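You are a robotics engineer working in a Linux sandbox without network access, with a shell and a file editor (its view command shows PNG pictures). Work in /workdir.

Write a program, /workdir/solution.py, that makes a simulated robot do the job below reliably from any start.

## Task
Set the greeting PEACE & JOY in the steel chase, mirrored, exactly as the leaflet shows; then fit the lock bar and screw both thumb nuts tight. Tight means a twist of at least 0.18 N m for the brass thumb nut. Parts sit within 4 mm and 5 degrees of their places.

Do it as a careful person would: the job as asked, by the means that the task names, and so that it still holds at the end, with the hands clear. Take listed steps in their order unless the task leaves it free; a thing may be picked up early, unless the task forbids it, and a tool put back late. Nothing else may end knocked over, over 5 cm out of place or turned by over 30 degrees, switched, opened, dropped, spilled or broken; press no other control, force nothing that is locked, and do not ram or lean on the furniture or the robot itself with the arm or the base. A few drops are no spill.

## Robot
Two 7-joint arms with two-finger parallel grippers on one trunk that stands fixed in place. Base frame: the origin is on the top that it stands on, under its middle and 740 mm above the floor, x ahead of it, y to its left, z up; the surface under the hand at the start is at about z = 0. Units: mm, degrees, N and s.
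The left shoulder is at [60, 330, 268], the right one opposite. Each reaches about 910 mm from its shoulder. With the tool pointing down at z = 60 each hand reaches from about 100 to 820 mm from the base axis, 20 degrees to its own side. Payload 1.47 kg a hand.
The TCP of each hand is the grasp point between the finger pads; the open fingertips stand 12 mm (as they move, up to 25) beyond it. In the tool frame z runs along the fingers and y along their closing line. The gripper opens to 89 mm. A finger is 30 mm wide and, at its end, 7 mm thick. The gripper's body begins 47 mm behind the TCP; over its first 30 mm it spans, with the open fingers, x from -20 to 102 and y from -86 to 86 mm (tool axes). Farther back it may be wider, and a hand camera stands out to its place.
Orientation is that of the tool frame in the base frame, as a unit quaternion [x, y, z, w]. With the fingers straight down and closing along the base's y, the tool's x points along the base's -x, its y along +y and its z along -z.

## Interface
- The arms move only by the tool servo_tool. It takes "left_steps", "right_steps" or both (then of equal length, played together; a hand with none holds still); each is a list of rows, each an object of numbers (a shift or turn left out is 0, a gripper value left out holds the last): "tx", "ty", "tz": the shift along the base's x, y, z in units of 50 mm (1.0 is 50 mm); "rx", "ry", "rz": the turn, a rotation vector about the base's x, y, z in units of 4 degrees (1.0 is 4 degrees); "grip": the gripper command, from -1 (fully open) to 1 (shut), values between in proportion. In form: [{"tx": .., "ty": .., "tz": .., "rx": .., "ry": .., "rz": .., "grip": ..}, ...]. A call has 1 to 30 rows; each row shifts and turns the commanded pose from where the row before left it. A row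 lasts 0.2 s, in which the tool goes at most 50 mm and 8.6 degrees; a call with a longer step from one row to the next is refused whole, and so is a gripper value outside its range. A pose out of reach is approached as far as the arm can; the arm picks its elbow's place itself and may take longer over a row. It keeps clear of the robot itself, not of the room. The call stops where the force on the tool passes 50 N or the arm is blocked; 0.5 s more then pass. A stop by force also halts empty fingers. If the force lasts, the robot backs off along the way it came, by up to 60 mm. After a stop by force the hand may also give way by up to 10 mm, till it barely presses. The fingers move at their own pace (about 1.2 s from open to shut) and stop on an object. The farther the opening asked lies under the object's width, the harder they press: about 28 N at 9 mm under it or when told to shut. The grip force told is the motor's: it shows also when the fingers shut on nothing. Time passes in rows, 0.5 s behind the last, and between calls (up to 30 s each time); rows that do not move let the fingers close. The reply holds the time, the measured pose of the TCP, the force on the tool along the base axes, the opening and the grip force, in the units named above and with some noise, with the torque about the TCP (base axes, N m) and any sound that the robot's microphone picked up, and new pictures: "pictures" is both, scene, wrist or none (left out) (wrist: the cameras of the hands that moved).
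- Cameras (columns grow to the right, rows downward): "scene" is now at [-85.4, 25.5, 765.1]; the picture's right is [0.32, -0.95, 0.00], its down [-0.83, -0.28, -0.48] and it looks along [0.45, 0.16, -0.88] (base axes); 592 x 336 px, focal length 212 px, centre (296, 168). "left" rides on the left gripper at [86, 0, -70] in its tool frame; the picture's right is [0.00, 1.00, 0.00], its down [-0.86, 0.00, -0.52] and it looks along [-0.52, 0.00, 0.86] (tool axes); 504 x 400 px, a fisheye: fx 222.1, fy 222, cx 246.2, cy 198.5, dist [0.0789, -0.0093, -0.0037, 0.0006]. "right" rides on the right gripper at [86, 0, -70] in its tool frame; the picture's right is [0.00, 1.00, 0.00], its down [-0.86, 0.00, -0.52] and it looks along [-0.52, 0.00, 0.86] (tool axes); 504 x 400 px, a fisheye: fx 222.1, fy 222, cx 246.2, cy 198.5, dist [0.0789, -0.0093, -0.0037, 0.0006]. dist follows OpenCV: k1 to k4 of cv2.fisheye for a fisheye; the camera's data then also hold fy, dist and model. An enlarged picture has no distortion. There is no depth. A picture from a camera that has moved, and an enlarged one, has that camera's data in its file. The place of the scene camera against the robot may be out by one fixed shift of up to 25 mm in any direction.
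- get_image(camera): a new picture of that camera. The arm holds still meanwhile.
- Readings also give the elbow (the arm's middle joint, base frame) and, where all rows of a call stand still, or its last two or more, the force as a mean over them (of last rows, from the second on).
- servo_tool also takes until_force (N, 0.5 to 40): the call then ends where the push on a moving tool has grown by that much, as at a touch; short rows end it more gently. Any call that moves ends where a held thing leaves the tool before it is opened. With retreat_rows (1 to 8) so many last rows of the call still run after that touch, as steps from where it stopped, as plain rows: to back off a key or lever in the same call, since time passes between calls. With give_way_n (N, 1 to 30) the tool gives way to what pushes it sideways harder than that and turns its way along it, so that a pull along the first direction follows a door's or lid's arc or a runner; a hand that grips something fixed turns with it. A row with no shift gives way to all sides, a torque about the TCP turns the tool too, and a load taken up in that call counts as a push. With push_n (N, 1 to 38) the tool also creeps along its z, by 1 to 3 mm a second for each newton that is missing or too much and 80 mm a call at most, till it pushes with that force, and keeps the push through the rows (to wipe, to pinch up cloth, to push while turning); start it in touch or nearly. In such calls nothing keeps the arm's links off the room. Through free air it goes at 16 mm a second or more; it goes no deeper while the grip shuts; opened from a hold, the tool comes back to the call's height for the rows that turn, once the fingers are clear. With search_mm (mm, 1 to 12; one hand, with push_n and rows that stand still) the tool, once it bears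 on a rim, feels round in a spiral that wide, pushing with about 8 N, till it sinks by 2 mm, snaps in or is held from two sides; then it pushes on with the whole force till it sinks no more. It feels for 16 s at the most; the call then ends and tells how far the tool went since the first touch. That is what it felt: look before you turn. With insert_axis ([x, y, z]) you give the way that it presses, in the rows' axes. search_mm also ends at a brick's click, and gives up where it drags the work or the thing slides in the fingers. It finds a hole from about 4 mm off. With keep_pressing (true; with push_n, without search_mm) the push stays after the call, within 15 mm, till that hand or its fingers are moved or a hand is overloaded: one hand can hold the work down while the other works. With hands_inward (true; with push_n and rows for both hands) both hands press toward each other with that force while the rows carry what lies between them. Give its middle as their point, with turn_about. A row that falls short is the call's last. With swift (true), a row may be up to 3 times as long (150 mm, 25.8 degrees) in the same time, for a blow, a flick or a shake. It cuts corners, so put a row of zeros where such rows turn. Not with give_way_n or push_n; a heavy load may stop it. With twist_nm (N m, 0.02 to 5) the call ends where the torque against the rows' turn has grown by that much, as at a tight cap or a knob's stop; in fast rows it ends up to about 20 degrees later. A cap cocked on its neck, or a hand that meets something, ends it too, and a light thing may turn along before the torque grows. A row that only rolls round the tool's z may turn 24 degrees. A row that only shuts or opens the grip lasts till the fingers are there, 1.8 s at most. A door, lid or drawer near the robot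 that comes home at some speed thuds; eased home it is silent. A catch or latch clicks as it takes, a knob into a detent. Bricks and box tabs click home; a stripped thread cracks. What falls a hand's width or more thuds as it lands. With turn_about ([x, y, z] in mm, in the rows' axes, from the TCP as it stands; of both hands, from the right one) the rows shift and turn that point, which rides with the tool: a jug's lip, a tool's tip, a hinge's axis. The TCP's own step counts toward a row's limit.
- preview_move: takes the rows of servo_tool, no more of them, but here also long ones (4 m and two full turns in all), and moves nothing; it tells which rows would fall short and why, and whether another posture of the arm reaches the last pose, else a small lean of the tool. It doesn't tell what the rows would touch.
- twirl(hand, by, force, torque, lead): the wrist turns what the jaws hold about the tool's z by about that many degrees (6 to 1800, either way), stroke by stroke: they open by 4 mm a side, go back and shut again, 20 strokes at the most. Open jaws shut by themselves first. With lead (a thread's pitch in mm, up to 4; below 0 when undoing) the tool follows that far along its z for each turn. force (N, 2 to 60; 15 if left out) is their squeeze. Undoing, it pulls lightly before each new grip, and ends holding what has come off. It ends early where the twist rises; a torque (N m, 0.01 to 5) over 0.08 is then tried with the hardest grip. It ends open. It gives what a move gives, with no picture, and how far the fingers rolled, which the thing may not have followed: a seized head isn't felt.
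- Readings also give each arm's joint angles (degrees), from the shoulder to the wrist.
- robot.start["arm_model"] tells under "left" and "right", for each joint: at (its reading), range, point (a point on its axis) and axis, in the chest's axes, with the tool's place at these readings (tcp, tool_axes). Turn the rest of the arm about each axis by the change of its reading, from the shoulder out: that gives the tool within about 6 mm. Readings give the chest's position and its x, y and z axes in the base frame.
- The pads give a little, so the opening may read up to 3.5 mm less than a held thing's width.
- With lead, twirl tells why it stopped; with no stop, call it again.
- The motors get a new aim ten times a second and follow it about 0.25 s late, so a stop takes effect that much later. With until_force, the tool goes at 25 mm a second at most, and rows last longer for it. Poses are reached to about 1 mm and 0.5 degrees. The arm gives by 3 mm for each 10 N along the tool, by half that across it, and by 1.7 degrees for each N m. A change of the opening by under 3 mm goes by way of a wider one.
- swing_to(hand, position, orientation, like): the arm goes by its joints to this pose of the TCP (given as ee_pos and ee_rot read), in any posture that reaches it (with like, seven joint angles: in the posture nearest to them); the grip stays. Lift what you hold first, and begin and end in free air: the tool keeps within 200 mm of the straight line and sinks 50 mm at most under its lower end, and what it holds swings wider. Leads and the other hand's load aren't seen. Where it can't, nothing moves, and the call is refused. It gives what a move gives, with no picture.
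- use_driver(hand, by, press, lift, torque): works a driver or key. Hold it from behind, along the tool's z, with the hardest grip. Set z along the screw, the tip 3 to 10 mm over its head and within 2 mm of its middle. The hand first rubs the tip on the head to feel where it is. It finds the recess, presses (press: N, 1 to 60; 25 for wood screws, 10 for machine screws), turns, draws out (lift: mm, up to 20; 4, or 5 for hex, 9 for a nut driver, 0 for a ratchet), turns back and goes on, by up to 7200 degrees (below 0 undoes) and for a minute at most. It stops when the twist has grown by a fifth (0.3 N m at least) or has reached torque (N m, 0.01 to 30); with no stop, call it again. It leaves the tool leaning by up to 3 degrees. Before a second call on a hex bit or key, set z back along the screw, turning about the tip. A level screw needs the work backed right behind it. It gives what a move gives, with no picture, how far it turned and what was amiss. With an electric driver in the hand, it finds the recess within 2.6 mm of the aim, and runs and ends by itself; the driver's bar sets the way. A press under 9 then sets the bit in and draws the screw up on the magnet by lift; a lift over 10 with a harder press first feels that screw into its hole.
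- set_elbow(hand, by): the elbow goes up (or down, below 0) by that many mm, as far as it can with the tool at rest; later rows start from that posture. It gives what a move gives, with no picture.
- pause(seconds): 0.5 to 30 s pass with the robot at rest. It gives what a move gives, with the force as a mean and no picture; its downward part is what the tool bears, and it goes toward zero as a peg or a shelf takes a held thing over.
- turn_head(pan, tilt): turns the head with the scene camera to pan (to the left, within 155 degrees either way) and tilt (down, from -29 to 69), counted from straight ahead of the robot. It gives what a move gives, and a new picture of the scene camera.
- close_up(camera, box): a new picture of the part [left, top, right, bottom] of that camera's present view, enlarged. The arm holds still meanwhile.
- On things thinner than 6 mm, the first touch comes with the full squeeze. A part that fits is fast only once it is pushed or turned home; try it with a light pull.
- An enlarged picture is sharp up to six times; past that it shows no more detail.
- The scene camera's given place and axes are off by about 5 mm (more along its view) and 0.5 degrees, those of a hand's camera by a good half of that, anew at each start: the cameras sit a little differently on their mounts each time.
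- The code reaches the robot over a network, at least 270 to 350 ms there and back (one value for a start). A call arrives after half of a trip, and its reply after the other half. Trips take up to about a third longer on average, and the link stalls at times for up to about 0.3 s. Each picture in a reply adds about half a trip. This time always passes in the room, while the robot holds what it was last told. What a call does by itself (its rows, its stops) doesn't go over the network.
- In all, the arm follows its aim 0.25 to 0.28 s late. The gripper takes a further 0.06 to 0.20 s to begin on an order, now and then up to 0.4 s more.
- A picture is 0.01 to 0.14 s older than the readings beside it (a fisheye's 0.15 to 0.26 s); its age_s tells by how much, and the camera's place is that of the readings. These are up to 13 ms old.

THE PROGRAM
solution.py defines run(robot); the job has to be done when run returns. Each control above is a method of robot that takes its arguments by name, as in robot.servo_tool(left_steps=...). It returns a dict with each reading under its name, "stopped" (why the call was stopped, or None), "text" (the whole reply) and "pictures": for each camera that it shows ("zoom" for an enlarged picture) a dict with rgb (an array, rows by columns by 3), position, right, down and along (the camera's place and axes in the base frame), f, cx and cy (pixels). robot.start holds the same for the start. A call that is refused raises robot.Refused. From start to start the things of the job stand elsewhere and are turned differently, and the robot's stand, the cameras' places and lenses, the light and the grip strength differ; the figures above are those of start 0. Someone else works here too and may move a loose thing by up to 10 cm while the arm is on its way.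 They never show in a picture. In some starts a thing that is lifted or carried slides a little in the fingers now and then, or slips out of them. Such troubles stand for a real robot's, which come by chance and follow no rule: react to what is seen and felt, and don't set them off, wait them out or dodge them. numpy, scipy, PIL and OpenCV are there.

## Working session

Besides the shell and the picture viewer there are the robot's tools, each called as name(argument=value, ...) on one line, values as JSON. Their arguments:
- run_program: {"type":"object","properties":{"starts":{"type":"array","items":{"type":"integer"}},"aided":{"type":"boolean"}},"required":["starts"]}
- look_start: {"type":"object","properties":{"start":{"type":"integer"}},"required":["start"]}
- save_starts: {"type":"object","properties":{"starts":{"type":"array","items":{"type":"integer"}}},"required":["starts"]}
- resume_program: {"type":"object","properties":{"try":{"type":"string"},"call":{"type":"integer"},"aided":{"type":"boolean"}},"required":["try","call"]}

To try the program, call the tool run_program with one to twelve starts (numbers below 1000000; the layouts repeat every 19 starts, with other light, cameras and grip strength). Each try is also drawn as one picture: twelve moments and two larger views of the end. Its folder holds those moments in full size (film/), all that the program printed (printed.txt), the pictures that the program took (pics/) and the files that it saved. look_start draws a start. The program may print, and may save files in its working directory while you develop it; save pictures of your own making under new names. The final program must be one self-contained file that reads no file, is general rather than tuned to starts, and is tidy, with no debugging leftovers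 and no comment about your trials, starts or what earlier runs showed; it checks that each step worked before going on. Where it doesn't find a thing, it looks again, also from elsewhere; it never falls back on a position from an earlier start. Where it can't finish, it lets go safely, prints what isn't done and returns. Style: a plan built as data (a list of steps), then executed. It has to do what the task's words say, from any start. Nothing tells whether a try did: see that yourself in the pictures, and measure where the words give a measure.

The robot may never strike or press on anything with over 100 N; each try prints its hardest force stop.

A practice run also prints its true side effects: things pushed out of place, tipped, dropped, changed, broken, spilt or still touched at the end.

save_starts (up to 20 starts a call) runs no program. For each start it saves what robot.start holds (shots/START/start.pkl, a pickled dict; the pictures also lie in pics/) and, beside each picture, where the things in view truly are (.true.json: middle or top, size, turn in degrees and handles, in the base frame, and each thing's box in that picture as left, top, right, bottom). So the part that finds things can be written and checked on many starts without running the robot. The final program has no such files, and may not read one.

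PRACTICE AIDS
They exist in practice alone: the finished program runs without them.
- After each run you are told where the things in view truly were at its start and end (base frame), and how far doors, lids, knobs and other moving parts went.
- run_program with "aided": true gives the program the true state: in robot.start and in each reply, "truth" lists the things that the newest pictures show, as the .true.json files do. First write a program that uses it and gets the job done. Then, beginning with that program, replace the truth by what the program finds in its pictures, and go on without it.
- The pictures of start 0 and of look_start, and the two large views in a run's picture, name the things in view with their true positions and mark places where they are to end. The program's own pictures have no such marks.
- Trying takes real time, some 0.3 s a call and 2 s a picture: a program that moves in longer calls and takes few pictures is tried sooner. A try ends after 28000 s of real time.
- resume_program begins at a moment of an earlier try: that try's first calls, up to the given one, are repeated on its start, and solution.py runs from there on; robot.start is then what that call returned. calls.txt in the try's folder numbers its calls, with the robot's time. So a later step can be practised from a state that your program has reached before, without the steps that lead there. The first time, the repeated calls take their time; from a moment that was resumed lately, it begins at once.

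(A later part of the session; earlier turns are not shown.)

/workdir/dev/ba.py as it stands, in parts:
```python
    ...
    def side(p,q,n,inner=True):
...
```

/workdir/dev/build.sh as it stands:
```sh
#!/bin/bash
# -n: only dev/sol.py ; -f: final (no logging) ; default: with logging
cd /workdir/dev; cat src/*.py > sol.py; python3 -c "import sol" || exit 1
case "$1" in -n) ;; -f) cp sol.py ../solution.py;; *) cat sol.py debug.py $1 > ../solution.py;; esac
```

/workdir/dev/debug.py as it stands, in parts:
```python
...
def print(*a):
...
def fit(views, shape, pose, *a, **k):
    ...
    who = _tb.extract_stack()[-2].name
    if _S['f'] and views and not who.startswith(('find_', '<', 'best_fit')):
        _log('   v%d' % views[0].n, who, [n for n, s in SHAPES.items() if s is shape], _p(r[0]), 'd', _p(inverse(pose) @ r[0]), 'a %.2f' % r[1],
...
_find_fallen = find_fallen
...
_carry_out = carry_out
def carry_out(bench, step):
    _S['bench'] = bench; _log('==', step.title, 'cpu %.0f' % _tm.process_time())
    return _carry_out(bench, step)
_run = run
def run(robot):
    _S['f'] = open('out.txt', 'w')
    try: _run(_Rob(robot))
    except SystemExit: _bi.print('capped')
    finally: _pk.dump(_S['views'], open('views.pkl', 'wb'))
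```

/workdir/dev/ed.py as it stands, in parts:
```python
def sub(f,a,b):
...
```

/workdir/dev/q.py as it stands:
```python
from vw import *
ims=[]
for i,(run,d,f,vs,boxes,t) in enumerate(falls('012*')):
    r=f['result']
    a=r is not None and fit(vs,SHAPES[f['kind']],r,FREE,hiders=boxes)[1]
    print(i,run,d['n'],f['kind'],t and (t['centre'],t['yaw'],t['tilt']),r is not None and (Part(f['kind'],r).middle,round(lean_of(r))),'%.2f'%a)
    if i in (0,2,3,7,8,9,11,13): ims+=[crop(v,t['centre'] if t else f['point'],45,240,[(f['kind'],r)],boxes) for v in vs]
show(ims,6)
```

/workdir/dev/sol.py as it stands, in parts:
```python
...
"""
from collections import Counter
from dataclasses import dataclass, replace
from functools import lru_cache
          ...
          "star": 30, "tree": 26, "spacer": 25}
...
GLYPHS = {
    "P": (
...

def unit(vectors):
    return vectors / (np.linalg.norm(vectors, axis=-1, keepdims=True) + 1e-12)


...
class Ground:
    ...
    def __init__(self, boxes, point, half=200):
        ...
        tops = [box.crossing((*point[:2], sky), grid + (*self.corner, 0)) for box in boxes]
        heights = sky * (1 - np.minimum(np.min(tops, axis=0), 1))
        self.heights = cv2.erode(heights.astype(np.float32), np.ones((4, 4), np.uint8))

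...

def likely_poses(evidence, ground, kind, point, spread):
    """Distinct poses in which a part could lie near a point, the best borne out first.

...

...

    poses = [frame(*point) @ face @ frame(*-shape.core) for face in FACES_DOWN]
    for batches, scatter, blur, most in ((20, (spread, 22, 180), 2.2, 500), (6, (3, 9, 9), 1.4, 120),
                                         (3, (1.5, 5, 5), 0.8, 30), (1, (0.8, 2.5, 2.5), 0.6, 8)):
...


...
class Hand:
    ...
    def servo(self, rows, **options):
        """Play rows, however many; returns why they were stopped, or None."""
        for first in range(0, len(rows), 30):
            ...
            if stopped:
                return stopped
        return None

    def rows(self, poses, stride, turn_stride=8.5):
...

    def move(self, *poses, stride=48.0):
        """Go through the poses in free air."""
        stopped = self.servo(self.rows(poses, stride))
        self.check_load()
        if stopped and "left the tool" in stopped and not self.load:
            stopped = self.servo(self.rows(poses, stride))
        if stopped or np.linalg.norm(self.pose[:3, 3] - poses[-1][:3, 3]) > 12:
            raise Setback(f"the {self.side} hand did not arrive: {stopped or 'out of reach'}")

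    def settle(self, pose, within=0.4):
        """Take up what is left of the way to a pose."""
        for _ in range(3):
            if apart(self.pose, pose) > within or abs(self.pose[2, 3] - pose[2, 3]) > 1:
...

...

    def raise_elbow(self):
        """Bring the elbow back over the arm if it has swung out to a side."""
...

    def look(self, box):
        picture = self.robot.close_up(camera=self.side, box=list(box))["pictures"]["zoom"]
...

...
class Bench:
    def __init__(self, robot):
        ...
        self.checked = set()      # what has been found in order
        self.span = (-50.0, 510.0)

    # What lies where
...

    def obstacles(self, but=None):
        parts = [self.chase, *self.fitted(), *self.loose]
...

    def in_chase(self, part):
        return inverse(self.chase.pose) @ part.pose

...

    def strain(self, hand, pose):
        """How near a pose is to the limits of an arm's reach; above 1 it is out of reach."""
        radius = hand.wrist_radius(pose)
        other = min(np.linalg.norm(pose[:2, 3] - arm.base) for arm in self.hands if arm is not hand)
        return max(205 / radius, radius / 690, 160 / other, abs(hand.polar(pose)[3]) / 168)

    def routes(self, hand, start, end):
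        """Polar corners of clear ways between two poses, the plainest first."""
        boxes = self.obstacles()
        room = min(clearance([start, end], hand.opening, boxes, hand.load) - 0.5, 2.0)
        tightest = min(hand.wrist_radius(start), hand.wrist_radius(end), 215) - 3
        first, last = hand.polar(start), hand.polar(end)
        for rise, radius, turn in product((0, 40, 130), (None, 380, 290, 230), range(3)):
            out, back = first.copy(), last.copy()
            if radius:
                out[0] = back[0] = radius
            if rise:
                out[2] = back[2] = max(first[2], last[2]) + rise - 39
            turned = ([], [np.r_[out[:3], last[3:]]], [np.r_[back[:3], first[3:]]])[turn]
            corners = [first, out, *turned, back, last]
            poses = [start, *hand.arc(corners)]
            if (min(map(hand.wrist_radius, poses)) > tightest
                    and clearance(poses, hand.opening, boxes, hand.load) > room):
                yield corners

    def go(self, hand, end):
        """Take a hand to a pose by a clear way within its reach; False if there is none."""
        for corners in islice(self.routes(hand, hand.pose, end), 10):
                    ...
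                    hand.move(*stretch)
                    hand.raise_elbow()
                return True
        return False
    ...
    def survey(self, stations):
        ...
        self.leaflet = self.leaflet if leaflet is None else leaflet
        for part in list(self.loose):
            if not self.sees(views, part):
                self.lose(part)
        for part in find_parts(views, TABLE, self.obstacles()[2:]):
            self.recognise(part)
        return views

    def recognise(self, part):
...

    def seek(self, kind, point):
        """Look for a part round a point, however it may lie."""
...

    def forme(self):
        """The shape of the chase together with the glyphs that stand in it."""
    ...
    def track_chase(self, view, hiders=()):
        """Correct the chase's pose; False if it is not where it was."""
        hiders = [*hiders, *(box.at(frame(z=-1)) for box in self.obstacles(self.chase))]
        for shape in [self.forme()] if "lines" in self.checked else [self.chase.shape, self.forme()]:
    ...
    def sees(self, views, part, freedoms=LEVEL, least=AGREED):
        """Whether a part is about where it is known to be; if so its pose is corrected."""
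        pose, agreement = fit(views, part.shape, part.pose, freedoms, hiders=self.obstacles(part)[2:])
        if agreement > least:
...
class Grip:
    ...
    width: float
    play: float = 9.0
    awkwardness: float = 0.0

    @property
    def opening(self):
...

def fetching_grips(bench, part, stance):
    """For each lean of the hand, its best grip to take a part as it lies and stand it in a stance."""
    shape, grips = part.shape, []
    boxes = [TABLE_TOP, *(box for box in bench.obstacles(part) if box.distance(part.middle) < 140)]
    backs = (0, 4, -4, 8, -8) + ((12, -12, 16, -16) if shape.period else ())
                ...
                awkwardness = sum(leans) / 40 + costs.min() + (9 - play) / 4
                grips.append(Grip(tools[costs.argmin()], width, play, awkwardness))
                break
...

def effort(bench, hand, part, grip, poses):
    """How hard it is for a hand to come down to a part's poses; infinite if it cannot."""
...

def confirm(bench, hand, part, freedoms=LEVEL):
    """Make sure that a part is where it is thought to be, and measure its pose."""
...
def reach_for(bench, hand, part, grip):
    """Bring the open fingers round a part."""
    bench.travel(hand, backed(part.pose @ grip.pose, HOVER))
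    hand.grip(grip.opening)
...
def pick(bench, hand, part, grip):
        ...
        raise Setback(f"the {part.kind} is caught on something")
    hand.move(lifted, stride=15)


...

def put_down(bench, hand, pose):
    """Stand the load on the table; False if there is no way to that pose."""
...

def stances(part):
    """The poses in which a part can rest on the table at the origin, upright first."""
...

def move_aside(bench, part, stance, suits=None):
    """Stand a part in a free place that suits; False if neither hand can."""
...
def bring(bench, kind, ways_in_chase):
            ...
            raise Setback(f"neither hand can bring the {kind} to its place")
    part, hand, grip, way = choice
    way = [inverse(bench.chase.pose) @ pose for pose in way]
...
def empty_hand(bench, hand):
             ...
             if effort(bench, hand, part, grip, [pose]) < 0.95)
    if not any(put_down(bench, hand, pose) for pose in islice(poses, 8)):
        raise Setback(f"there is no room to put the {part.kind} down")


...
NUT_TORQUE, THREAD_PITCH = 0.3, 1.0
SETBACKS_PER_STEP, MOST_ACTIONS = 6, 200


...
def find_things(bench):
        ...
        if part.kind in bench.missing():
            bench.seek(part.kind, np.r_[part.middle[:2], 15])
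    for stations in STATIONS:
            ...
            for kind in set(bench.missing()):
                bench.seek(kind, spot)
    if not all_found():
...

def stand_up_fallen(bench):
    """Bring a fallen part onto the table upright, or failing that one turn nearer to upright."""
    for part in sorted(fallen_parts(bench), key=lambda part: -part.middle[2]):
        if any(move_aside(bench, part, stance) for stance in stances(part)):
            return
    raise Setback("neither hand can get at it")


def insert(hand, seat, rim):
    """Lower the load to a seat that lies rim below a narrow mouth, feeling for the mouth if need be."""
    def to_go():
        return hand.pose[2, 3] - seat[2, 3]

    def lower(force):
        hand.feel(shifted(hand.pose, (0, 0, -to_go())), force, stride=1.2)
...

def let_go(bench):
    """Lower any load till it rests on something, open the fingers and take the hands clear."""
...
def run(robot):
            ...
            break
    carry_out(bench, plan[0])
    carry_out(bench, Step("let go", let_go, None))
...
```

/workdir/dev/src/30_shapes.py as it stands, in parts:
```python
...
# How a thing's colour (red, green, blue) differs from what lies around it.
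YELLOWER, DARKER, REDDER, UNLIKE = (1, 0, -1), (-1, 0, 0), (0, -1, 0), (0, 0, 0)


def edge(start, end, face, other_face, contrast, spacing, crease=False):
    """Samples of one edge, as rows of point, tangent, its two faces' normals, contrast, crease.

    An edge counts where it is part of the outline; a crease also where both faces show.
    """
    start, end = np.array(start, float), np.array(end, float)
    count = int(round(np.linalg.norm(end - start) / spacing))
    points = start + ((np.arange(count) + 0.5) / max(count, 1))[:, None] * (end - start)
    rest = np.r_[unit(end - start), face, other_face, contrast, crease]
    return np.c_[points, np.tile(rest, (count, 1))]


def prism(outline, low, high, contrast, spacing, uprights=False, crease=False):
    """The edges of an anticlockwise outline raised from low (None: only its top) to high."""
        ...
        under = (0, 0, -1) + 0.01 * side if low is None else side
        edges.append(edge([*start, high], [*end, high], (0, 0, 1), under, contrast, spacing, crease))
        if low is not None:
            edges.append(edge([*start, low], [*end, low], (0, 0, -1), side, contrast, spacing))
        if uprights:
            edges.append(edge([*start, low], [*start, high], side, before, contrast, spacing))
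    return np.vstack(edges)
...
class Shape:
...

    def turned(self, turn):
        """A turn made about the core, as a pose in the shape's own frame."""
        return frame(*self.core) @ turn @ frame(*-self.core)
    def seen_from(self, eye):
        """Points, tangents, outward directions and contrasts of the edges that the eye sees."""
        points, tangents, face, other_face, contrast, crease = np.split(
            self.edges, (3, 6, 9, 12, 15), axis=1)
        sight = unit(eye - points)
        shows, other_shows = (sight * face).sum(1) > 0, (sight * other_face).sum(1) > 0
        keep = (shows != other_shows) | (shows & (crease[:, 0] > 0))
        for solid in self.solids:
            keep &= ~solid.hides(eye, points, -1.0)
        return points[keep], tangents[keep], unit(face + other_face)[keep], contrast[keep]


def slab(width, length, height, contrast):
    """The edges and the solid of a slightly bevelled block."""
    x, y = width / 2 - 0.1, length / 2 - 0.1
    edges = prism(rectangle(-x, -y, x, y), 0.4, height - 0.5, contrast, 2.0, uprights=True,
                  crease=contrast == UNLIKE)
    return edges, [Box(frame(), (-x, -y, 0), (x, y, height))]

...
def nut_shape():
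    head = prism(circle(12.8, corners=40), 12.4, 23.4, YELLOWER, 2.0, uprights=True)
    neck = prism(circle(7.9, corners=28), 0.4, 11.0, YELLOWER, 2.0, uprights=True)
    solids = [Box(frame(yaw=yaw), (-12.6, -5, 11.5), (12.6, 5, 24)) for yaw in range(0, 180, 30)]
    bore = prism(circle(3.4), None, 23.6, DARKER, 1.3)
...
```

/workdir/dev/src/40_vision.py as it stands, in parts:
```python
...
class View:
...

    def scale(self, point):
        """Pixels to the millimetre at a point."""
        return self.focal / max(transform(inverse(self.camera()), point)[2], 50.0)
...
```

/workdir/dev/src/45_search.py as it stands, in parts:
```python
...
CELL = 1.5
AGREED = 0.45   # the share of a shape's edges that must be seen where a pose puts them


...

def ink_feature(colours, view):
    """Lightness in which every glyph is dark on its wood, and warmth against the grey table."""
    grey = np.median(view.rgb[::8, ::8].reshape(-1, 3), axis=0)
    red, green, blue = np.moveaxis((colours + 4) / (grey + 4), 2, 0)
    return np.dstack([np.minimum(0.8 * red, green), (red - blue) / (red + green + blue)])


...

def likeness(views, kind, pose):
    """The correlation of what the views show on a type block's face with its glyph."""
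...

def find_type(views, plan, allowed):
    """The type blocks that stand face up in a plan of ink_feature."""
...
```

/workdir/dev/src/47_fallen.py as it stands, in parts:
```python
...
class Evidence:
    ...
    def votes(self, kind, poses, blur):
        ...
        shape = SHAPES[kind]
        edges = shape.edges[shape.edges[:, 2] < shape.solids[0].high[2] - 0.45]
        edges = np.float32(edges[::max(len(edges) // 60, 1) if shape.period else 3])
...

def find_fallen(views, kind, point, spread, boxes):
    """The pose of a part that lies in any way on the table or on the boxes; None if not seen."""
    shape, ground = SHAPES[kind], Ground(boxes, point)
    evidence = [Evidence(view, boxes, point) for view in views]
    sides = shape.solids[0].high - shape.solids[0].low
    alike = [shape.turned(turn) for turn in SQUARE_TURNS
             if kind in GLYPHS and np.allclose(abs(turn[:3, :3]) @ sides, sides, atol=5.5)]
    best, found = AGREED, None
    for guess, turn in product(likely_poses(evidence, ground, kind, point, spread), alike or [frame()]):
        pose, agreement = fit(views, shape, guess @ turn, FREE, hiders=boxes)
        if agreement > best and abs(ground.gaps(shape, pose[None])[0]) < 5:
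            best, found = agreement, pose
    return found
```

```bash
cd /workdir/dev; ./build.sh -n; python3 q.py
```

```text
0 012_start10 91 star ([209.0, 148.0, 17.0], -91.0, 17) (array([209.39, 147.78,  13.95]), 164) 0.94
1 012_start10 145 star ([182.0, 132.0, 15.0], 12.0, 90) (array([181.75, 131.7 ,  15.17]), 91) 0.78
2 012_start10 449 A ([361.0, 482.0, 12.0], 174.0, 180) (array([358.8 , 482.54,  19.74]), 146) 0.49
3 012_start10 479 A ([361.0, 482.0, 12.0], 174.0, 180) (array([360.39, 483.5 ,  17.67]), 142) 0.47
4 012_start10 507 A ([361.0, 482.0, 12.0], 174.0, 180) (array([360.67, 482.46,  14.92]), 133) 0.49
5 012_start10 532 A ([361.0, 482.0, 12.0], 174.0, 180) (array([360.93, 483.81,  18.05]), 142) 0.54
6 012_start10 559 A ([361.0, 482.0, 12.0], 174.0, 180) (array([360.94, 483.72,  17.37]), 142) 0.47
7 012_start11 88 star ([389.0, 442.0, 15.0], -73.0, 90) (array([389.19, 441.75,  14.85]), 90) 0.55
8 012_start11 118 star ([450.0, 515.0, 15.0], -166.0, 90) (array([450.59, 514.9 ,  14.63]), 91) 0.71
9 012_start11 172 star ([440.0, 519.0, 15.0], -176.0, 90) (array([436.15, 518.51,  14.52]), 90) 0.61
10 012_start11 221 star None (array([439.85, 519.52,  11.23]), 179) 0.94
11 012_start12 95 star ([237.0, 94.0, 12.0], 88.0, 180) False 0.00
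12 012_start12 218 star ([237.0, 94.0, 12.0], 88.0, 180) (array([236.73,  94.22,  11.28]), 179) 0.94
13 012_start12 552 A ([272.0, 405.0, 18.0], 11.0, 90) (array([271.51, 405.25,  17.62]), 91) 0.73
```

View /workdir/dev/a.png

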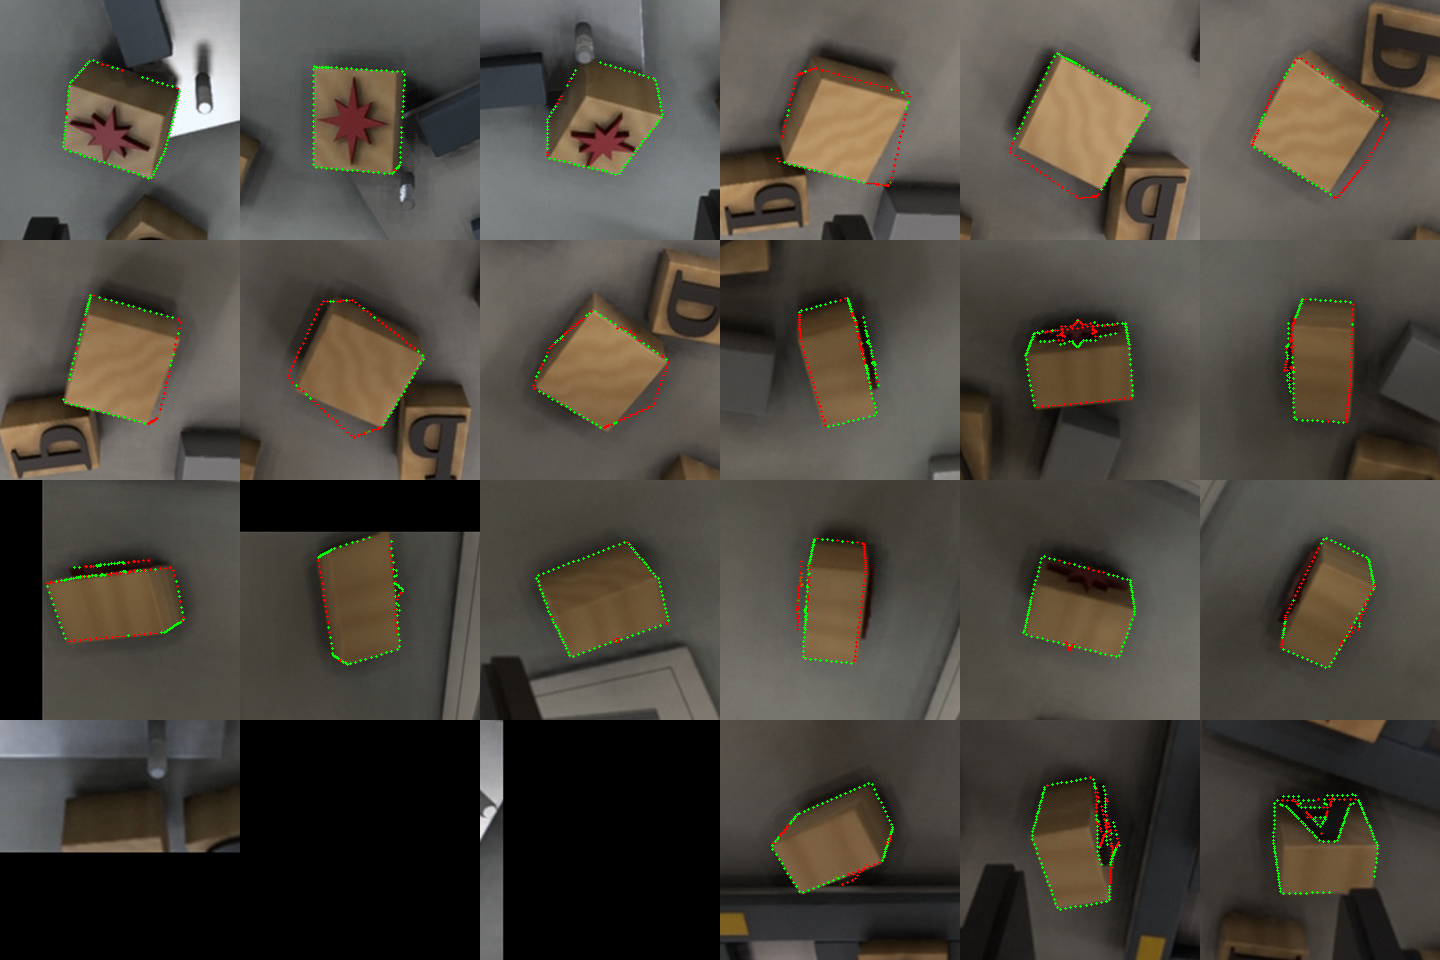

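```bash
cd /workdir/dev; cp -r src src_v2a; cat > e1.py <<'E'
from ed import sub
f='30_shapes.py'
sub(f,'''YELLOWER, DARKER, REDDER, UNLIKE = (1, 0, -1), (-1, 0, 0), (0, -1, 0), (0, 0, 0)
''','''YELLOWER, DARKER, REDDER, UNLIKE = (1, 0, -1), (-1, 0, 0), (0, -1, 0), (0, 0, 0)
BEVEL = 0.8
''')
sub(f,'''def edge(start, end, face, other_face, contrast, spacing, crease=False):
    """Samples of one edge, as rows of point, tangent, its two faces' normals, contrast, crease.

    An edge counts where it is part of the outline; a crease also where both faces show.
    """
''','''def edge(start, end, face, other_face, contrast, spacing, bevel=0.0):
    """Samples of one edge, as rows of point, tangent, its two faces' normals, contrast and bevel."""
''')
sub(f,"contrast, crease]\n","contrast, bevel]\n")
sub(f,'''def prism(outline, low, high, contrast, spacing, uprights=False, crease=False):''','''def prism(outline, low, high, contrast, spacing, bevel=0.0):''')
sub(f,"under, contrast, spacing, crease))","under, contrast, spacing, bevel))")
sub(f,"(0, 0, -1), side, contrast, spacing))","(0, 0, -1), side, contrast, spacing, bevel))")
sub(f,"        if uprights:\n","        if bevel:\n")
sub(f,"side, before, contrast, spacing))","side, before, contrast, spacing, bevel))")
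sub(f,'''        """Points, tangents, outward directions and contrasts of the edges that the eye sees."""
        points, tangents, face, other_face, contrast, crease = np.split(
            self.edges, (3, 6, 9, 12, 15), axis=1)
        sight = unit(eye - points)
        shows, other_shows = (sight * face).sum(1) > 0, (sight * other_face).sum(1) > 0
        keep = (shows != other_shows) | (shows & (crease[:, 0] > 0))
        for solid in self.solids:
            keep &= ~solid.hides(eye, points, -1.0)
        return points[keep], tangents[keep], unit(face + other_face)[keep], contrast[keep]
''','''        """Points, tangents, outward directions and contrasts of the edges that the eye sees.

        These are the outline and, on a thing with no colour of its own, the creases within it.
        """
        points, tangents, face, other_face, contrast, bevel = np.split(
            self.edges, (3, 6, 9, 12, 15), axis=1)
        sight, outward = unit(eye - points), unit(face + other_face)
        shows, other_shows = (sight * face).sum(1) > 0, (sight * other_face).sum(1) > 0
        outline = shows != other_shows
        keep = outline | (shows & bevel.any(1) & ~contrast.any(1))
        for solid in self.solids:
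            keep &= ~solid.hides(eye, points, -1.0)
        grazed = unit(outward - sight * (outward * sight).sum(1, keepdims=True))
        points = points + bevel * outline[:, None] * (grazed - outward)
        return points[keep], tangents[keep], outward[keep], contrast[keep]
''')
sub(f,'''    x, y = width / 2 - 0.1, length / 2 - 0.1
    edges = prism(rectangle(-x, -y, x, y), 0.4, height - 0.5, contrast, 2.0, uprights=True,
                  crease=contrast == UNLIKE)
''','''    x, y = width / 2 - 0.2, length / 2 - 0.2
    edges = prism(rectangle(-x, -y, x, y), 0.2, height - 0.25, contrast, 2.0, BEVEL)
''')
sub(f,'''    head = prism(circle(12.8, corners=40), 12.4, 23.4, YELLOWER, 2.0, uprights=True)
    neck = prism(circle(7.9, corners=28), 0.4, 11.0, YELLOWER, 2.0, uprights=True)
''','''    head = prism(circle(12.7, corners=40), 12.2, 23.7, YELLOWER, 2.0, BEVEL)
    neck = prism(circle(7.8, corners=28), 0.2, 11.0, YELLOWER, 2.0, BEVEL)
''')
f='45_search.py'
s=open('src/'+f).read()
a=s.index('def likeness('); b=s.index('def find_type(')
s=s[:a]+'''def face_sightings(views, kind, pose, hiders=()):
    """For each view of a type block's face: its colours, where they should be ink, and its slant."""
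    x, y = np.meshgrid(np.arange(1, WIDTHS[kind] - 0.9, 0.5) - WIDTHS[kind] / 2,
                       np.arange(1, BLOCK_LENGTH - 0.9, 0.5) - BLOCK_LENGTH / 2)
    points = transform(pose, np.dstack([x, y, np.full_like(x, BLOCK_HEIGHT)]))
    for view in views:
        shown = view.shows(points, [*view.fingers, *hiders])
        sight = unit(transform(inverse(pose), view.camera()[:3, 3]) - (0, 0, BLOCK_HEIGHT))
        if shown.mean() > 0.5 and sight[2] > 0.1:
            ink = np.zeros(x.shape, np.float32)
            for height in np.linspace(0, GLYPH_TOP - BLOCK_HEIGHT, 7):
                origin = (x[0, 0], y[0, 0]) + height * sight[:2] / sight[2]
                corners = [np.round((line - origin) * 16).astype(np.int32) for line in glyph_outlines(kind)]
                cv2.fillPoly(ink, corners, 1.0, shift=3)
            colours = view.balanced(view.colours(view.project(points)))
            yield colours[shown], cv2.GaussianBlur(ink, (0, 0), 1.0)[shown], sight[2] * shown.mean()


def likeness(views, kind, pose):
    """The correlation of what the views show on a type block's face with its glyph."""
    total, weight = 0.0, 1e-9
    for colours, ink, slant in face_sightings(views, kind, pose):
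        shade = -lightness(colours)
        total += slant ** 8 * unit(shade - shade.mean()) @ unit(ink - ink.mean())
        weight += slant ** 8
    return float(total / weight)


def inking(views, kind, pose, hiders):
    """By how many square millimetres ink outweighs bare wood where a pose puts a glyph."""
    total = 0.0
    for colours, ink, slant in face_sightings(views, kind, pose, hiders):
        wooden = -np.diff(colours).max(axis=1) > 0.03 * colours.sum(axis=1)
        total += slant * ink @ np.where(wooden, -0.25, 0.25)
    return total


'''+s[b:]
open('src/'+f,'w').write(s)
sub(f,'''def ink_feature(colours, view):
    """Lightness in which every glyph is dark on its wood, and warmth against the grey table."""
    grey = np.median(view.rgb[::8, ::8].reshape(-1, 3), axis=0)
    red, green, blue = np.moveaxis((colours + 4) / (grey + 4), 2, 0)
    return np.dstack([np.minimum(0.8 * red, green), (red - blue) / (red + green + blue)])
''','''def lightness(colours):
    """A lightness in which every glyph, black, red or green, is dark on its wood."""
    return np.minimum(0.8 * colours[..., 0], colours[..., 1])


def ink_feature(colours, view):
    """Lightness, and warmth against the grey table."""
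    colours = view.balanced(colours)
    return np.dstack([lightness(colours), (colours[..., 0] - colours[..., 2]) / colours.sum(axis=2)])
''')
sub('40_vision.py','''    def scale(self, point):
''','''    def balanced(self, colours):
        """Colours as shares of the grey that fills most of the picture."""
        return (colours + 4) / (np.median(self.rgb[::8, ::8].reshape(-1, 3), axis=0) + 4)

    def scale(self, point):
''')
f='47_fallen.py'
sub(f,"edges = shape.edges[shape.edges[:, 2] < shape.solids[0].high[2] - 0.45]","edges = shape.plain().edges")
s=open('src/'+f).read()
a=s.index('def find_fallen(')
s=s[:a]+'''def find_fallen(views, kind, point, spread, boxes):
    """The pose of a part that lies in any way on the table or on the boxes; None if not seen."""
    shape, ground = SHAPES[kind], Ground(boxes, point)
    evidence = [Evidence(view, boxes, point) for view in views]
    outline = shape.plain() if kind in GLYPHS else shape

    def resting(guesses):
        fits = (fit(views, outline, guess, FREE, hiders=boxes) for guess in guesses)
        return [(pose, agreement) for pose, agreement in fits
                if agreement > AGREED and abs(ground.gaps(shape, pose[None])[0]) < 5]

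    fits = resting(likely_poses(evidence, ground, kind, point, spread))
    pose, agreement = max(fits, key=lambda found: found[1], default=(None, 0.0))
    if agreement < CONVINCING:
        return None
    if kind in GLYPHS:
        sides = shape.solids[0].high - shape.solids[0].low
        fits = resting(pose @ shape.turned(turn) for turn in SQUARE_TURNS
                       if np.allclose(abs(turn[:3, :3]) @ sides, sides, atol=5.5))
        pose, _ = max(fits, key=lambda found: inking(views, kind, found[0], boxes) + 200 * found[1],
                      default=(None, 0.0))
    return pose
'''
open('src/'+f,'w').write(s)
sub('30_shapes.py','''    def turned(self, turn):
''','''    def plain(self):
        """The shape without its glyph or holes."""
        return replace(self, edges=self.edges[self.edges[:, -1] > 0])

    def turned(self, turn):
''')
sub('45_search.py','''AGREED = 0.45   # the share of a shape's edges that must be seen where a pose puts them
''','''
# The share of a shape's edges that must be seen where a pose puts them: for a thing that is
# expected there, and for one that has fallen.
AGREED, CONVINCING = 0.45, 0.6
''')
E
python3 e1.py; ./build.sh -n; cat > q.py <<'E'
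from vw import *
import sys,time
ims=[]
for i,(run,d,f,vs,boxes,t) in enumerate(falls(sys.argv[1])):
    t0=time.time()
    r=find_fallen(vs,f['kind'],f['point'],22,boxes); k=f['kind']
    a=r is not None and fit(vs,SHAPES[k].plain(),r,FREE,hiders=boxes)[1]
    a2=r is not None and fit(vs,SHAPES[k],r,FREE,hiders=boxes)[1]
    ink=r is not None and k in GLYPHS and [round(inking(vs,k,r@SHAPES[k].turned(q),boxes)) for q in (frame(),frame(yaw=180),frame(roll=180),frame(pitch=180))]
    print(i,run,d['n'],k,t and (t['centre'],t['yaw'],t['tilt']),r is not None and (Part(k,r).middle,round(yaw_of(r)),round(lean_of(r))),'%.2f %.2f'%(a,a2),ink,'%.0fs'%(time.time()-t0))
    if str(i) in sys.argv[2:]: ims+=[crop(v,t['centre'] if t else f['point'],45,240,[(f['kind'],r)],boxes) for v in vs]
if ims: show(ims,6)
E
python3 q.py '012*'
```

```text
0 012_start10 91 star ([209.0, 148.0, 17.0], -91.0, 17) (array([208.64, 147.38,  16.81]), -92, 16) 0.95 0.89 [274, 271, 0, 0] 7s
1 012_start10 145 star ([182.0, 132.0, 15.0], 12.0, 90) (array([181.7 , 131.68,  15.21]), 138, 90) 0.93 0.81 [75, 75, -242, -243] 6s
2 012_start10 449 A ([361.0, 482.0, 12.0], 174.0, 180) False 0.00 0.00 False 6s
3 012_start10 479 A ([361.0, 482.0, 12.0], 174.0, 180) False 0.00 0.00 False 6s
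4 012_start10 507 A ([361.0, 482.0, 12.0], 174.0, 180) False 0.00 0.00 False 6s
5 012_start10 532 A ([361.0, 482.0, 12.0], 174.0, 180) False 0.00 0.00 False 6s
6 012_start10 559 A ([361.0, 482.0, 12.0], 174.0, 180) False 0.00 0.00 False 7s
7 012_start11 88 star ([389.0, 442.0, 15.0], -73.0, 90) (array([388.91, 441.73,  14.82]), 2, 90) 0.87 0.70 [34, 33, 0, 0] 7s
8 012_start11 118 star ([450.0, 515.0, 15.0], -166.0, 90) False 0.00 0.00 False 6s
9 012_start11 172 star ([440.0, 519.0, 15.0], -176.0, 90) (array([439.53, 518.8 ,  14.8 ]), 80, 90) 0.85 0.66 [58, 57, 0, 0] 7s
10 012_start11 221 star None (array([439.85, 519.44,  11.18]), 63, 180) 0.95 0.95 [0, 0, -701, -698] 7s
11 012_start12 95 star ([237.0, 94.0, 12.0], 88.0, 180) False 0.00 0.00 False 7s
12 012_start12 218 star ([237.0, 94.0, 12.0], 88.0, 180) (array([236.73,  94.25,  11.25]), 88, 180) 0.95 0.95 [0, 0, -716, -711] 7s
13 012_start12 552 A ([272.0, 405.0, 18.0], 11.0, 90) (array([271.54, 405.24,  17.86]), 11, 90) 0.86 0.76 [93, -58, -121, -104] 7s
```

```bash
cd /workdir/dev; cat > e2.py <<'E'
from ed import sub
def between(f,a,b,new):
    p='/workdir/dev/src/'+f; s=open(p).read(); i=s.index(a); j=s.index(b,i) if b else len(s)
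    open(p,'w').write(s[:i]+new+s[j:])
sub('10_head.py','from collections import Counter\n','from collections import Counter, deque\n')
sub('20_geometry.py','''def unit(vectors):''','''def around(point, reach):
    """The corners of a level square about a point."""
    return point[:2] - reach, point[:2] + reach


def unit(vectors):''')
f='47_fallen.py'
sub(f,'def likely_poses(evidence, ground, kind, point, spread):','def likely_poses(evidence, ground, kind, point):')
sub(f,'(20, (spread, 22, 180), 2.2, 500)','(20, (22, 22, 180), 2.2, 500)')
sub(f,'def find_fallen(views, kind, point, spread, boxes):','def find_fallen(views, kind, point, boxes):')
sub(f,'likely_poses(evidence, ground, kind, point, spread))','likely_poses(evidence, ground, kind, point))')
sub(f,'''        heights = sky * (1 - np.minimum(np.min(tops, axis=0), 1))
''','''        heights = sky * (1 - np.min([np.ones(grid.shape[:2]), *tops], axis=0))
''')
sub('debug.py','def find_fallen(views, kind, point, spread, boxes):\n    r = _find_fallen(views, kind, point, spread, boxes)','def find_fallen(views, kind, point, boxes):\n    r = _find_fallen(views, kind, point, boxes)')
f='50_hand.py'
between(f,'    def move(self','    def settle','''    def move(self, *poses, stride=48.0):
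        """Go through the poses in free air, gently with a load."""
        stopped = self.servo(self.rows(poses, min(stride, 23.0) if self.load else stride))
        self.check_load()
        if "left the tool" in stopped and not self.load:
            stopped = self.servo(self.rows(poses, stride))
        if "blocked" in stopped:
            self.raise_elbow()
        if stopped or np.linalg.norm(self.pose[:3, 3] - poses[-1][:3, 3]) > 12:
            raise Setback(f"the {self.side} hand did not arrive: {stopped or 'out of reach'}")

''')
sub(f,'''returns why they were stopped, or None."""''','''returns why they were stopped, if they were."""''')
sub(f,'''                return stopped
        return None
''','''                return stopped
        return ""
''')
between(f,'    def raise_elbow','    def look(self','''    def cramp(self, pose):
        """Above 1 where the wrist comes too near the body, or too near to being straight.

        The wrist straightens as the fingers point away from the arm's base, the sooner the lower.
        """
        radius = self.wrist_radius(pose)
        outward = np.degrees(np.arcsin(unit(self.wrist(pose)) @ pose[:2, 2]))
        return max(205 / radius, outward / (radius / 30 + max(pose[2, 3] - 30, 0) / 8))

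    def elbow_swing(self):
        """How far the elbow has swung out to a side."""
        x, y = unit(self.wrist(self.pose))
        return abs((self.readings[f"{self.side}_elbow"][:2] - self.base) @ (-y, x))

    def raise_elbow(self):
        self.call(self.robot.set_elbow, hand=self.side, by=200)

''')
f='60_bench.py'
sub(f,'''        self.span = (-50.0, 510.0)
''','''        self.failed_grasps = deque(maxlen=3)
        self.span = (-50.0, 510.0)
''')
between(f,'    def obstacles(self','    def in_chase','''    def things(self, *but):
        """Boxes for the chase and the parts."""
        parts = [self.chase, *self.fitted(), *self.loose]
        return [box for part in parts if part and part not in but for box in part.boxes()]

    def obstacles(self, *but):
        return self.furniture() + self.things(*but)

''')
between(f,'    def strain(self','    def go(self','''    def strain(self, hand, pose):
        """How near a pose is to the limits of an arm's reach; above 1 it is out of reach."""
        other = min(np.linalg.norm(pose[:2, 3] - arm.base) for arm in self.hands if arm is not hand)
        spin = abs(hand.polar(pose)[3])
        return max(hand.cramp(pose), hand.wrist_radius(pose) / 690, 160 / other, spin / 168)

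    def routes(self, hand, start, end):
        """Polar corners of clear ways between two poses, the plainest first."""
        boxes = self.obstacles()
        room = min(clearance([start, end], hand.opening, boxes, hand.load) - 0.5, 2.0)
        most_cramp = max(hand.cramp(start), hand.cramp(end), 0.955) + 0.015
        first, last = hand.polar(start), hand.polar(end)
        leans = (1, 0) if abs(np.r_[first[4:], last[4:]]).max() > 10 else (1,)
        for rise, radius, lean, turn in product((0, 40, 130), (None, 380, 290, 230), leans, range(3)):
            out, back = (corner * (1, 1, 1, 1, lean, lean) for corner in (first, last))
            if radius:
                out[0] = back[0] = radius
            if rise:
                out[2] = back[2] = max(first[2], last[2]) + rise - 39
            turned = ([], [np.r_[out[:3], back[3:]]], [np.r_[back[:3], out[3:]]])[turn]
            corners = [first, out, *turned, back, last]
            poses = [start, *hand.arc(corners)]
            if (max(map(hand.cramp, poses)) < most_cramp
                    and clearance(poses, hand.opening, [TABLE_TOP, *boxes], hand.load) > room):
                yield corners

''')
sub(f,'''                    hand.raise_elbow()
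''','''                    if hand.elbow_swing() > 70:
                        hand.raise_elbow()
''')
sub(f,'''        for part in list(self.loose):
            if not self.sees(views, part):
                self.lose(part)
        for part in find_parts(views, TABLE, self.obstacles()[2:]):
            self.recognise(part)
        return views
''','''        for part in self.take_stock(views, TABLE, AGREED):
            self.lose(part)
        return views

    def take_stock(self, views, area, least):
        """Enter the parts that stand in an area; returns the known ones that should show but don't."""
        unseen = [part for part in self.loose
                  if any(view.shows(part.corners(), view.fingers).all() for view in views)
                  and not self.sees(views, part, least=least)]
        for part in find_parts(views, area, self.things(*unseen)):
            if self.sees(views, part, least=least):
                for moved in [other for other in unseen if other.kind == part.kind][:1]:
                    unseen.remove(moved)
                    self.lose(moved)
                self.recognise(part)
        return unseen
''')
between(f,'    def seek(self','    def forme','''    def seek(self, lost):
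        """Look for a part round where it was last: at whatever shows there, then at that place."""
        points = []
        for hand in islice(self.viewpoints(lost.middle, STATION_Z), 1):
            wide, area = [hand.look(WIDE_BOX)], around(lost.middle, 170)
            points = [part.middle for part in find_parts(wide, area, self.things()) if part.kind == lost.kind]
            points += find_warm_spots(wide, area, self.obstacles())
        return any(self.inspect(lost, np.r_[point[:2], 15]) for point in (*points, lost.middle))

    def inspect(self, lost, point):
        """Look at a point from three sides; True if the lost part lies there, in whatever way."""
        wanted = self.missing().count(lost.kind)
        views = [hand.look_at(point, 115) for hand in islice(self.viewpoints(point, 135), 3)]
        if not views:
            return False
        self.take_stock(views, around(point, 100), CONVINCING)
        if self.missing().count(lost.kind) < wanted:
            return True
        pose = lost.pose if self.sees(views, lost, FREE, CONVINCING) else None
        if pose is None and len(views) > 1:
            pose = find_fallen(views, lost.kind, point, [box for box in self.things() if box.distance(point) < 150])
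        if pose is not None:
            self.recognise(Part(lost.kind, pose))
        return pose is not None

''')
sub(f,'hiders=self.obstacles(part)[2:])','hiders=self.things(part))')
sub(f,'for box in self.obstacles(self.chase))]','for box in self.things(self.chase))]')

f='70_handling.py'
sub(f,'''    play: float = 9.0
    awkwardness: float = 0.0
''','''    play: float = 9.0
    margin: float = 1.5   # the least room round the fingers as they reach for the part
    awkwardness: float = 0.0
''')
sub(f,'def fetching_grips(bench, part, stance):','def fetching_grips(part, stance, boxes=()):')
sub(f,'for box in bench.obstacles(part) if box.distance(part.middle) < 140','for box in boxes if box.distance(part.middle) < 140')
sub(f,'width, play, awkwardness))','width, play, 0.0, awkwardness))')
between(f,'def effort(','def confirm(','''def effort(bench, hand, part, grip, poses, margin=-0.1):
    """How hard it is for a hand to come down to a part's poses; infinite if it cannot."""
    tools = [pose @ grip.pose for pose in poses]
    worst = max(bench.strain(hand, tool) for tool in tools)
    if worst > 1:
        return np.inf
    approach = [backed(tools[0], by) for by in (0, 15, 45, HOVER)]
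    room = clearance(approach, grip.opening, bench.obstacles(part))
    return worst + max(4 - room, 0) / 10 if room > margin else np.inf


def has_failed(bench, grasp):
    """Whether the fingers were lately sent to the same places in vain."""
    differences = (inverse(failed) @ grasp for failed in bench.failed_grasps)
    return any(np.linalg.norm(change[:3, 3]) < 3 and abs(change.diagonal()).min() > 0.98
               for change in differences)


def choose(bench, parts, grips, ways):
    """One of the parts, a hand, a grip and the first way (poses for the part) they can manage."""
    holds = [(effort(bench, hand, part, grip, [part.pose], grip.margin) + grip.awkwardness, part, hand, grip)
             for part, hand, grip in product(parts, bench.hands, grips)
             if not has_failed(bench, part.pose @ grip.pose)]
    for cost, part, hand, grip in sorted(holds, key=lambda hold: hold[0]):
        if cost == np.inf:
            break
        grasp = part.pose @ grip.pose
        lifted = shifted(grasp, (0, 0, CARRY))
        for way in islice((way for way in ways if effort(bench, hand, part, grip, way) < np.inf), 12):
            bench.make_way(hand)
            there = next(bench.routes(hand, hand.pose, backed(grasp, HOVER)), None)
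            picking = there and [*hand.arc(there, 0.2), grasp, lifted]
            if not (picking and hand.reaches(picking)):
                break
            tools = [pose @ grip.pose for pose in way]
            onward = next(bench.routes(hand, lifted, shifted(tools[0], (0, 0, CARRY))), None)
            if onward and hand.reaches([*picking, *hand.arc(onward, 0.2), *tools]):
                return part, hand, grip, way
    return None


''')
sub(f,'''    """Bring the open fingers round a part."""
''','''    """Bring the open fingers round a part. The grasp counts as failed till the part is lifted."""
    bench.failed_grasps.append(part.pose @ grip.pose)
''')
sub(f,'''    hand.move(lifted, stride=15)
''','''    bench.failed_grasps.clear()
    hand.move(lifted, stride=15)
''')
between(f,'def move_aside(','    part, hand, grip, way = choice','''def move_aside(bench, part, stance, next_holds):
    """Stand a part in a free place where it can be taken with one of the next holds (hand, grip).

    Returns the part in its new place, or None if neither hand can do that.
    """
    def suits(pose):
        return any(effort(bench, hand, part, grip, [pose]) < 0.92 for hand, grip in next_holds)

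    grips = [grip for grip in fetching_grips(part, stance, bench.obstacles(part))
             if any(bench.strain(hand, part.pose @ grip.pose) <= 1 for hand in bench.hands)]
    poses = islice(filter(suits, free_poses(bench, part, stance)), 90)
    choice = grips and choose(bench, [part], grips, [[pose] for pose in poses])
    if not choice:
        return None
    _, hand, grip, (pose,) = choice
    pick(bench, hand, part, grip)
    return put_down(bench, hand, [pose])


def bring(bench, kind, ways_in_chase):
    """Take up a part and hold it over the chase; returns the hand and the way it can go on."""
    grips = fitting_grips(kind)
    ways = [[bench.chase.pose @ pose for pose in way] for way in ways_in_chase]
    for moves_left in (2, 1, 0):
        parts = [part for part in bench.loose if part.kind == kind]
        choice = choose(bench, parts, grips, ways)
        if choice:
            break
        holds = [(hand, grip) for hand, grip in product(bench.hands, grips)
                 if any(effort(bench, hand, None, grip, way) < np.inf for way in ways)]
        if not (moves_left and any(move_aside(bench, part, frame(), holds) for part in parts)):
            raise Setback(f"neither hand can bring the {kind} to its place")
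''')
between(f,'def put_down(','def stances(','''def put_down(bench, hand, poses):
    """Stand the load on the table in the first pose to which there is a way; returns the part."""
    for pose in poses:
        if bench.go(hand, shifted(pose, (0, 0, CARRY)) @ inverse(hand.load.pose)):
            measure_load(hand, hand.look_at(hand.pose[:3, 3], 75))
            if not hand.feel(shifted(pose, (0, 0, 5)) @ inverse(hand.load.pose), stride=5):
                hand.feel(shifted(pose, (0, 0, -1)) @ inverse(hand.load.pose), stride=1)
            return leave(bench, hand, pose)
    raise Setback(f"there is no clear way to put the {hand.load.kind} down")


''')
sub(f,'''    if not any(put_down(bench, hand, pose) for pose in islice(poses, 8)):
        raise Setback(f"there is no room to put the {part.kind} down")
''','''    put_down(bench, hand, islice(poses, 8))
''')
f='80_job.py'
sub(f,'SETBACKS_PER_STEP, MOST_ACTIONS = 6, 200\n','MOST_ATTEMPTS = 10   # at one step, while the job gets no further\n')
sub(f,'bench.seek(part.kind, np.r_[part.middle[:2], 15])','bench.seek(part)')
sub(f,'bench.seek(kind, spot)','bench.inspect(Part(kind, frame(*spot)), spot)')
between(f,'def stand_up_fallen','def insert(','''def stand_up_fallen(bench):
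    """Bring a fallen part onto the table upright, or to where it can be turned up; then look anew."""
    for part in sorted(fallen_parts(bench), key=lambda part: -part.middle[2]):
        for stance in stances(part):
            grips = [grip for goal in stances(part) if lean_of(goal) < lean_of(stance) - 45
                     for grip in fetching_grips(Part(part.kind, stance), goal)]
            holds = list(product(bench.hands, grips if lean_of(stance) > 45 else fitting_grips(part.kind)))
            moved = move_aside(bench, part, stance, holds)
            if moved:
                return bench.lose(moved)
    raise Setback("neither hand can get at it")


''')
between(f,'def carry_out','def let_go','''def carry_out(bench, step):
    try:
        step.action(bench)
    except (Setback, bench.robot.Refused) as setback:
        print(f"{step.title}: {setback}")


''')
between(f,'def run(robot)','    carry_out(bench, plan[0])','''def run(robot):
    bench, plan, attempts = Bench(robot), build_plan(), Counter()
    while max(attempts.values(), default=0) < MOST_ATTEMPTS:
        step = next((step for step in plan if not step.is_done(bench)), None)
        if step is None:
            print("Done: the greeting is set and locked.")
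            return
        attempts[step, len(bench.fitted())] += 1
        carry_out(bench, step)
''')
E
python3 e2.py; cat >> ed.py <<'E'
def between(f,a,b,new):
    p='/workdir/dev/src/'+f; s=open(p).read(); i=s.index(a); j=s.index(b,i) if b else len(s)
    open(p,'w').write(s[:i]+new+s[j:])
E
sed -i "s/f\['point'\],22,boxes/f['point'],boxes/" q.py; sed -i "s/('find_', '<', 'best_fit')/('find_', '<', 'best_fit', 'resting')/" debug.py; ./build.sh; python3 -m pyflakes sol.py 2>&1 | head
```

```text
python3.13: No module named pyflakes
```

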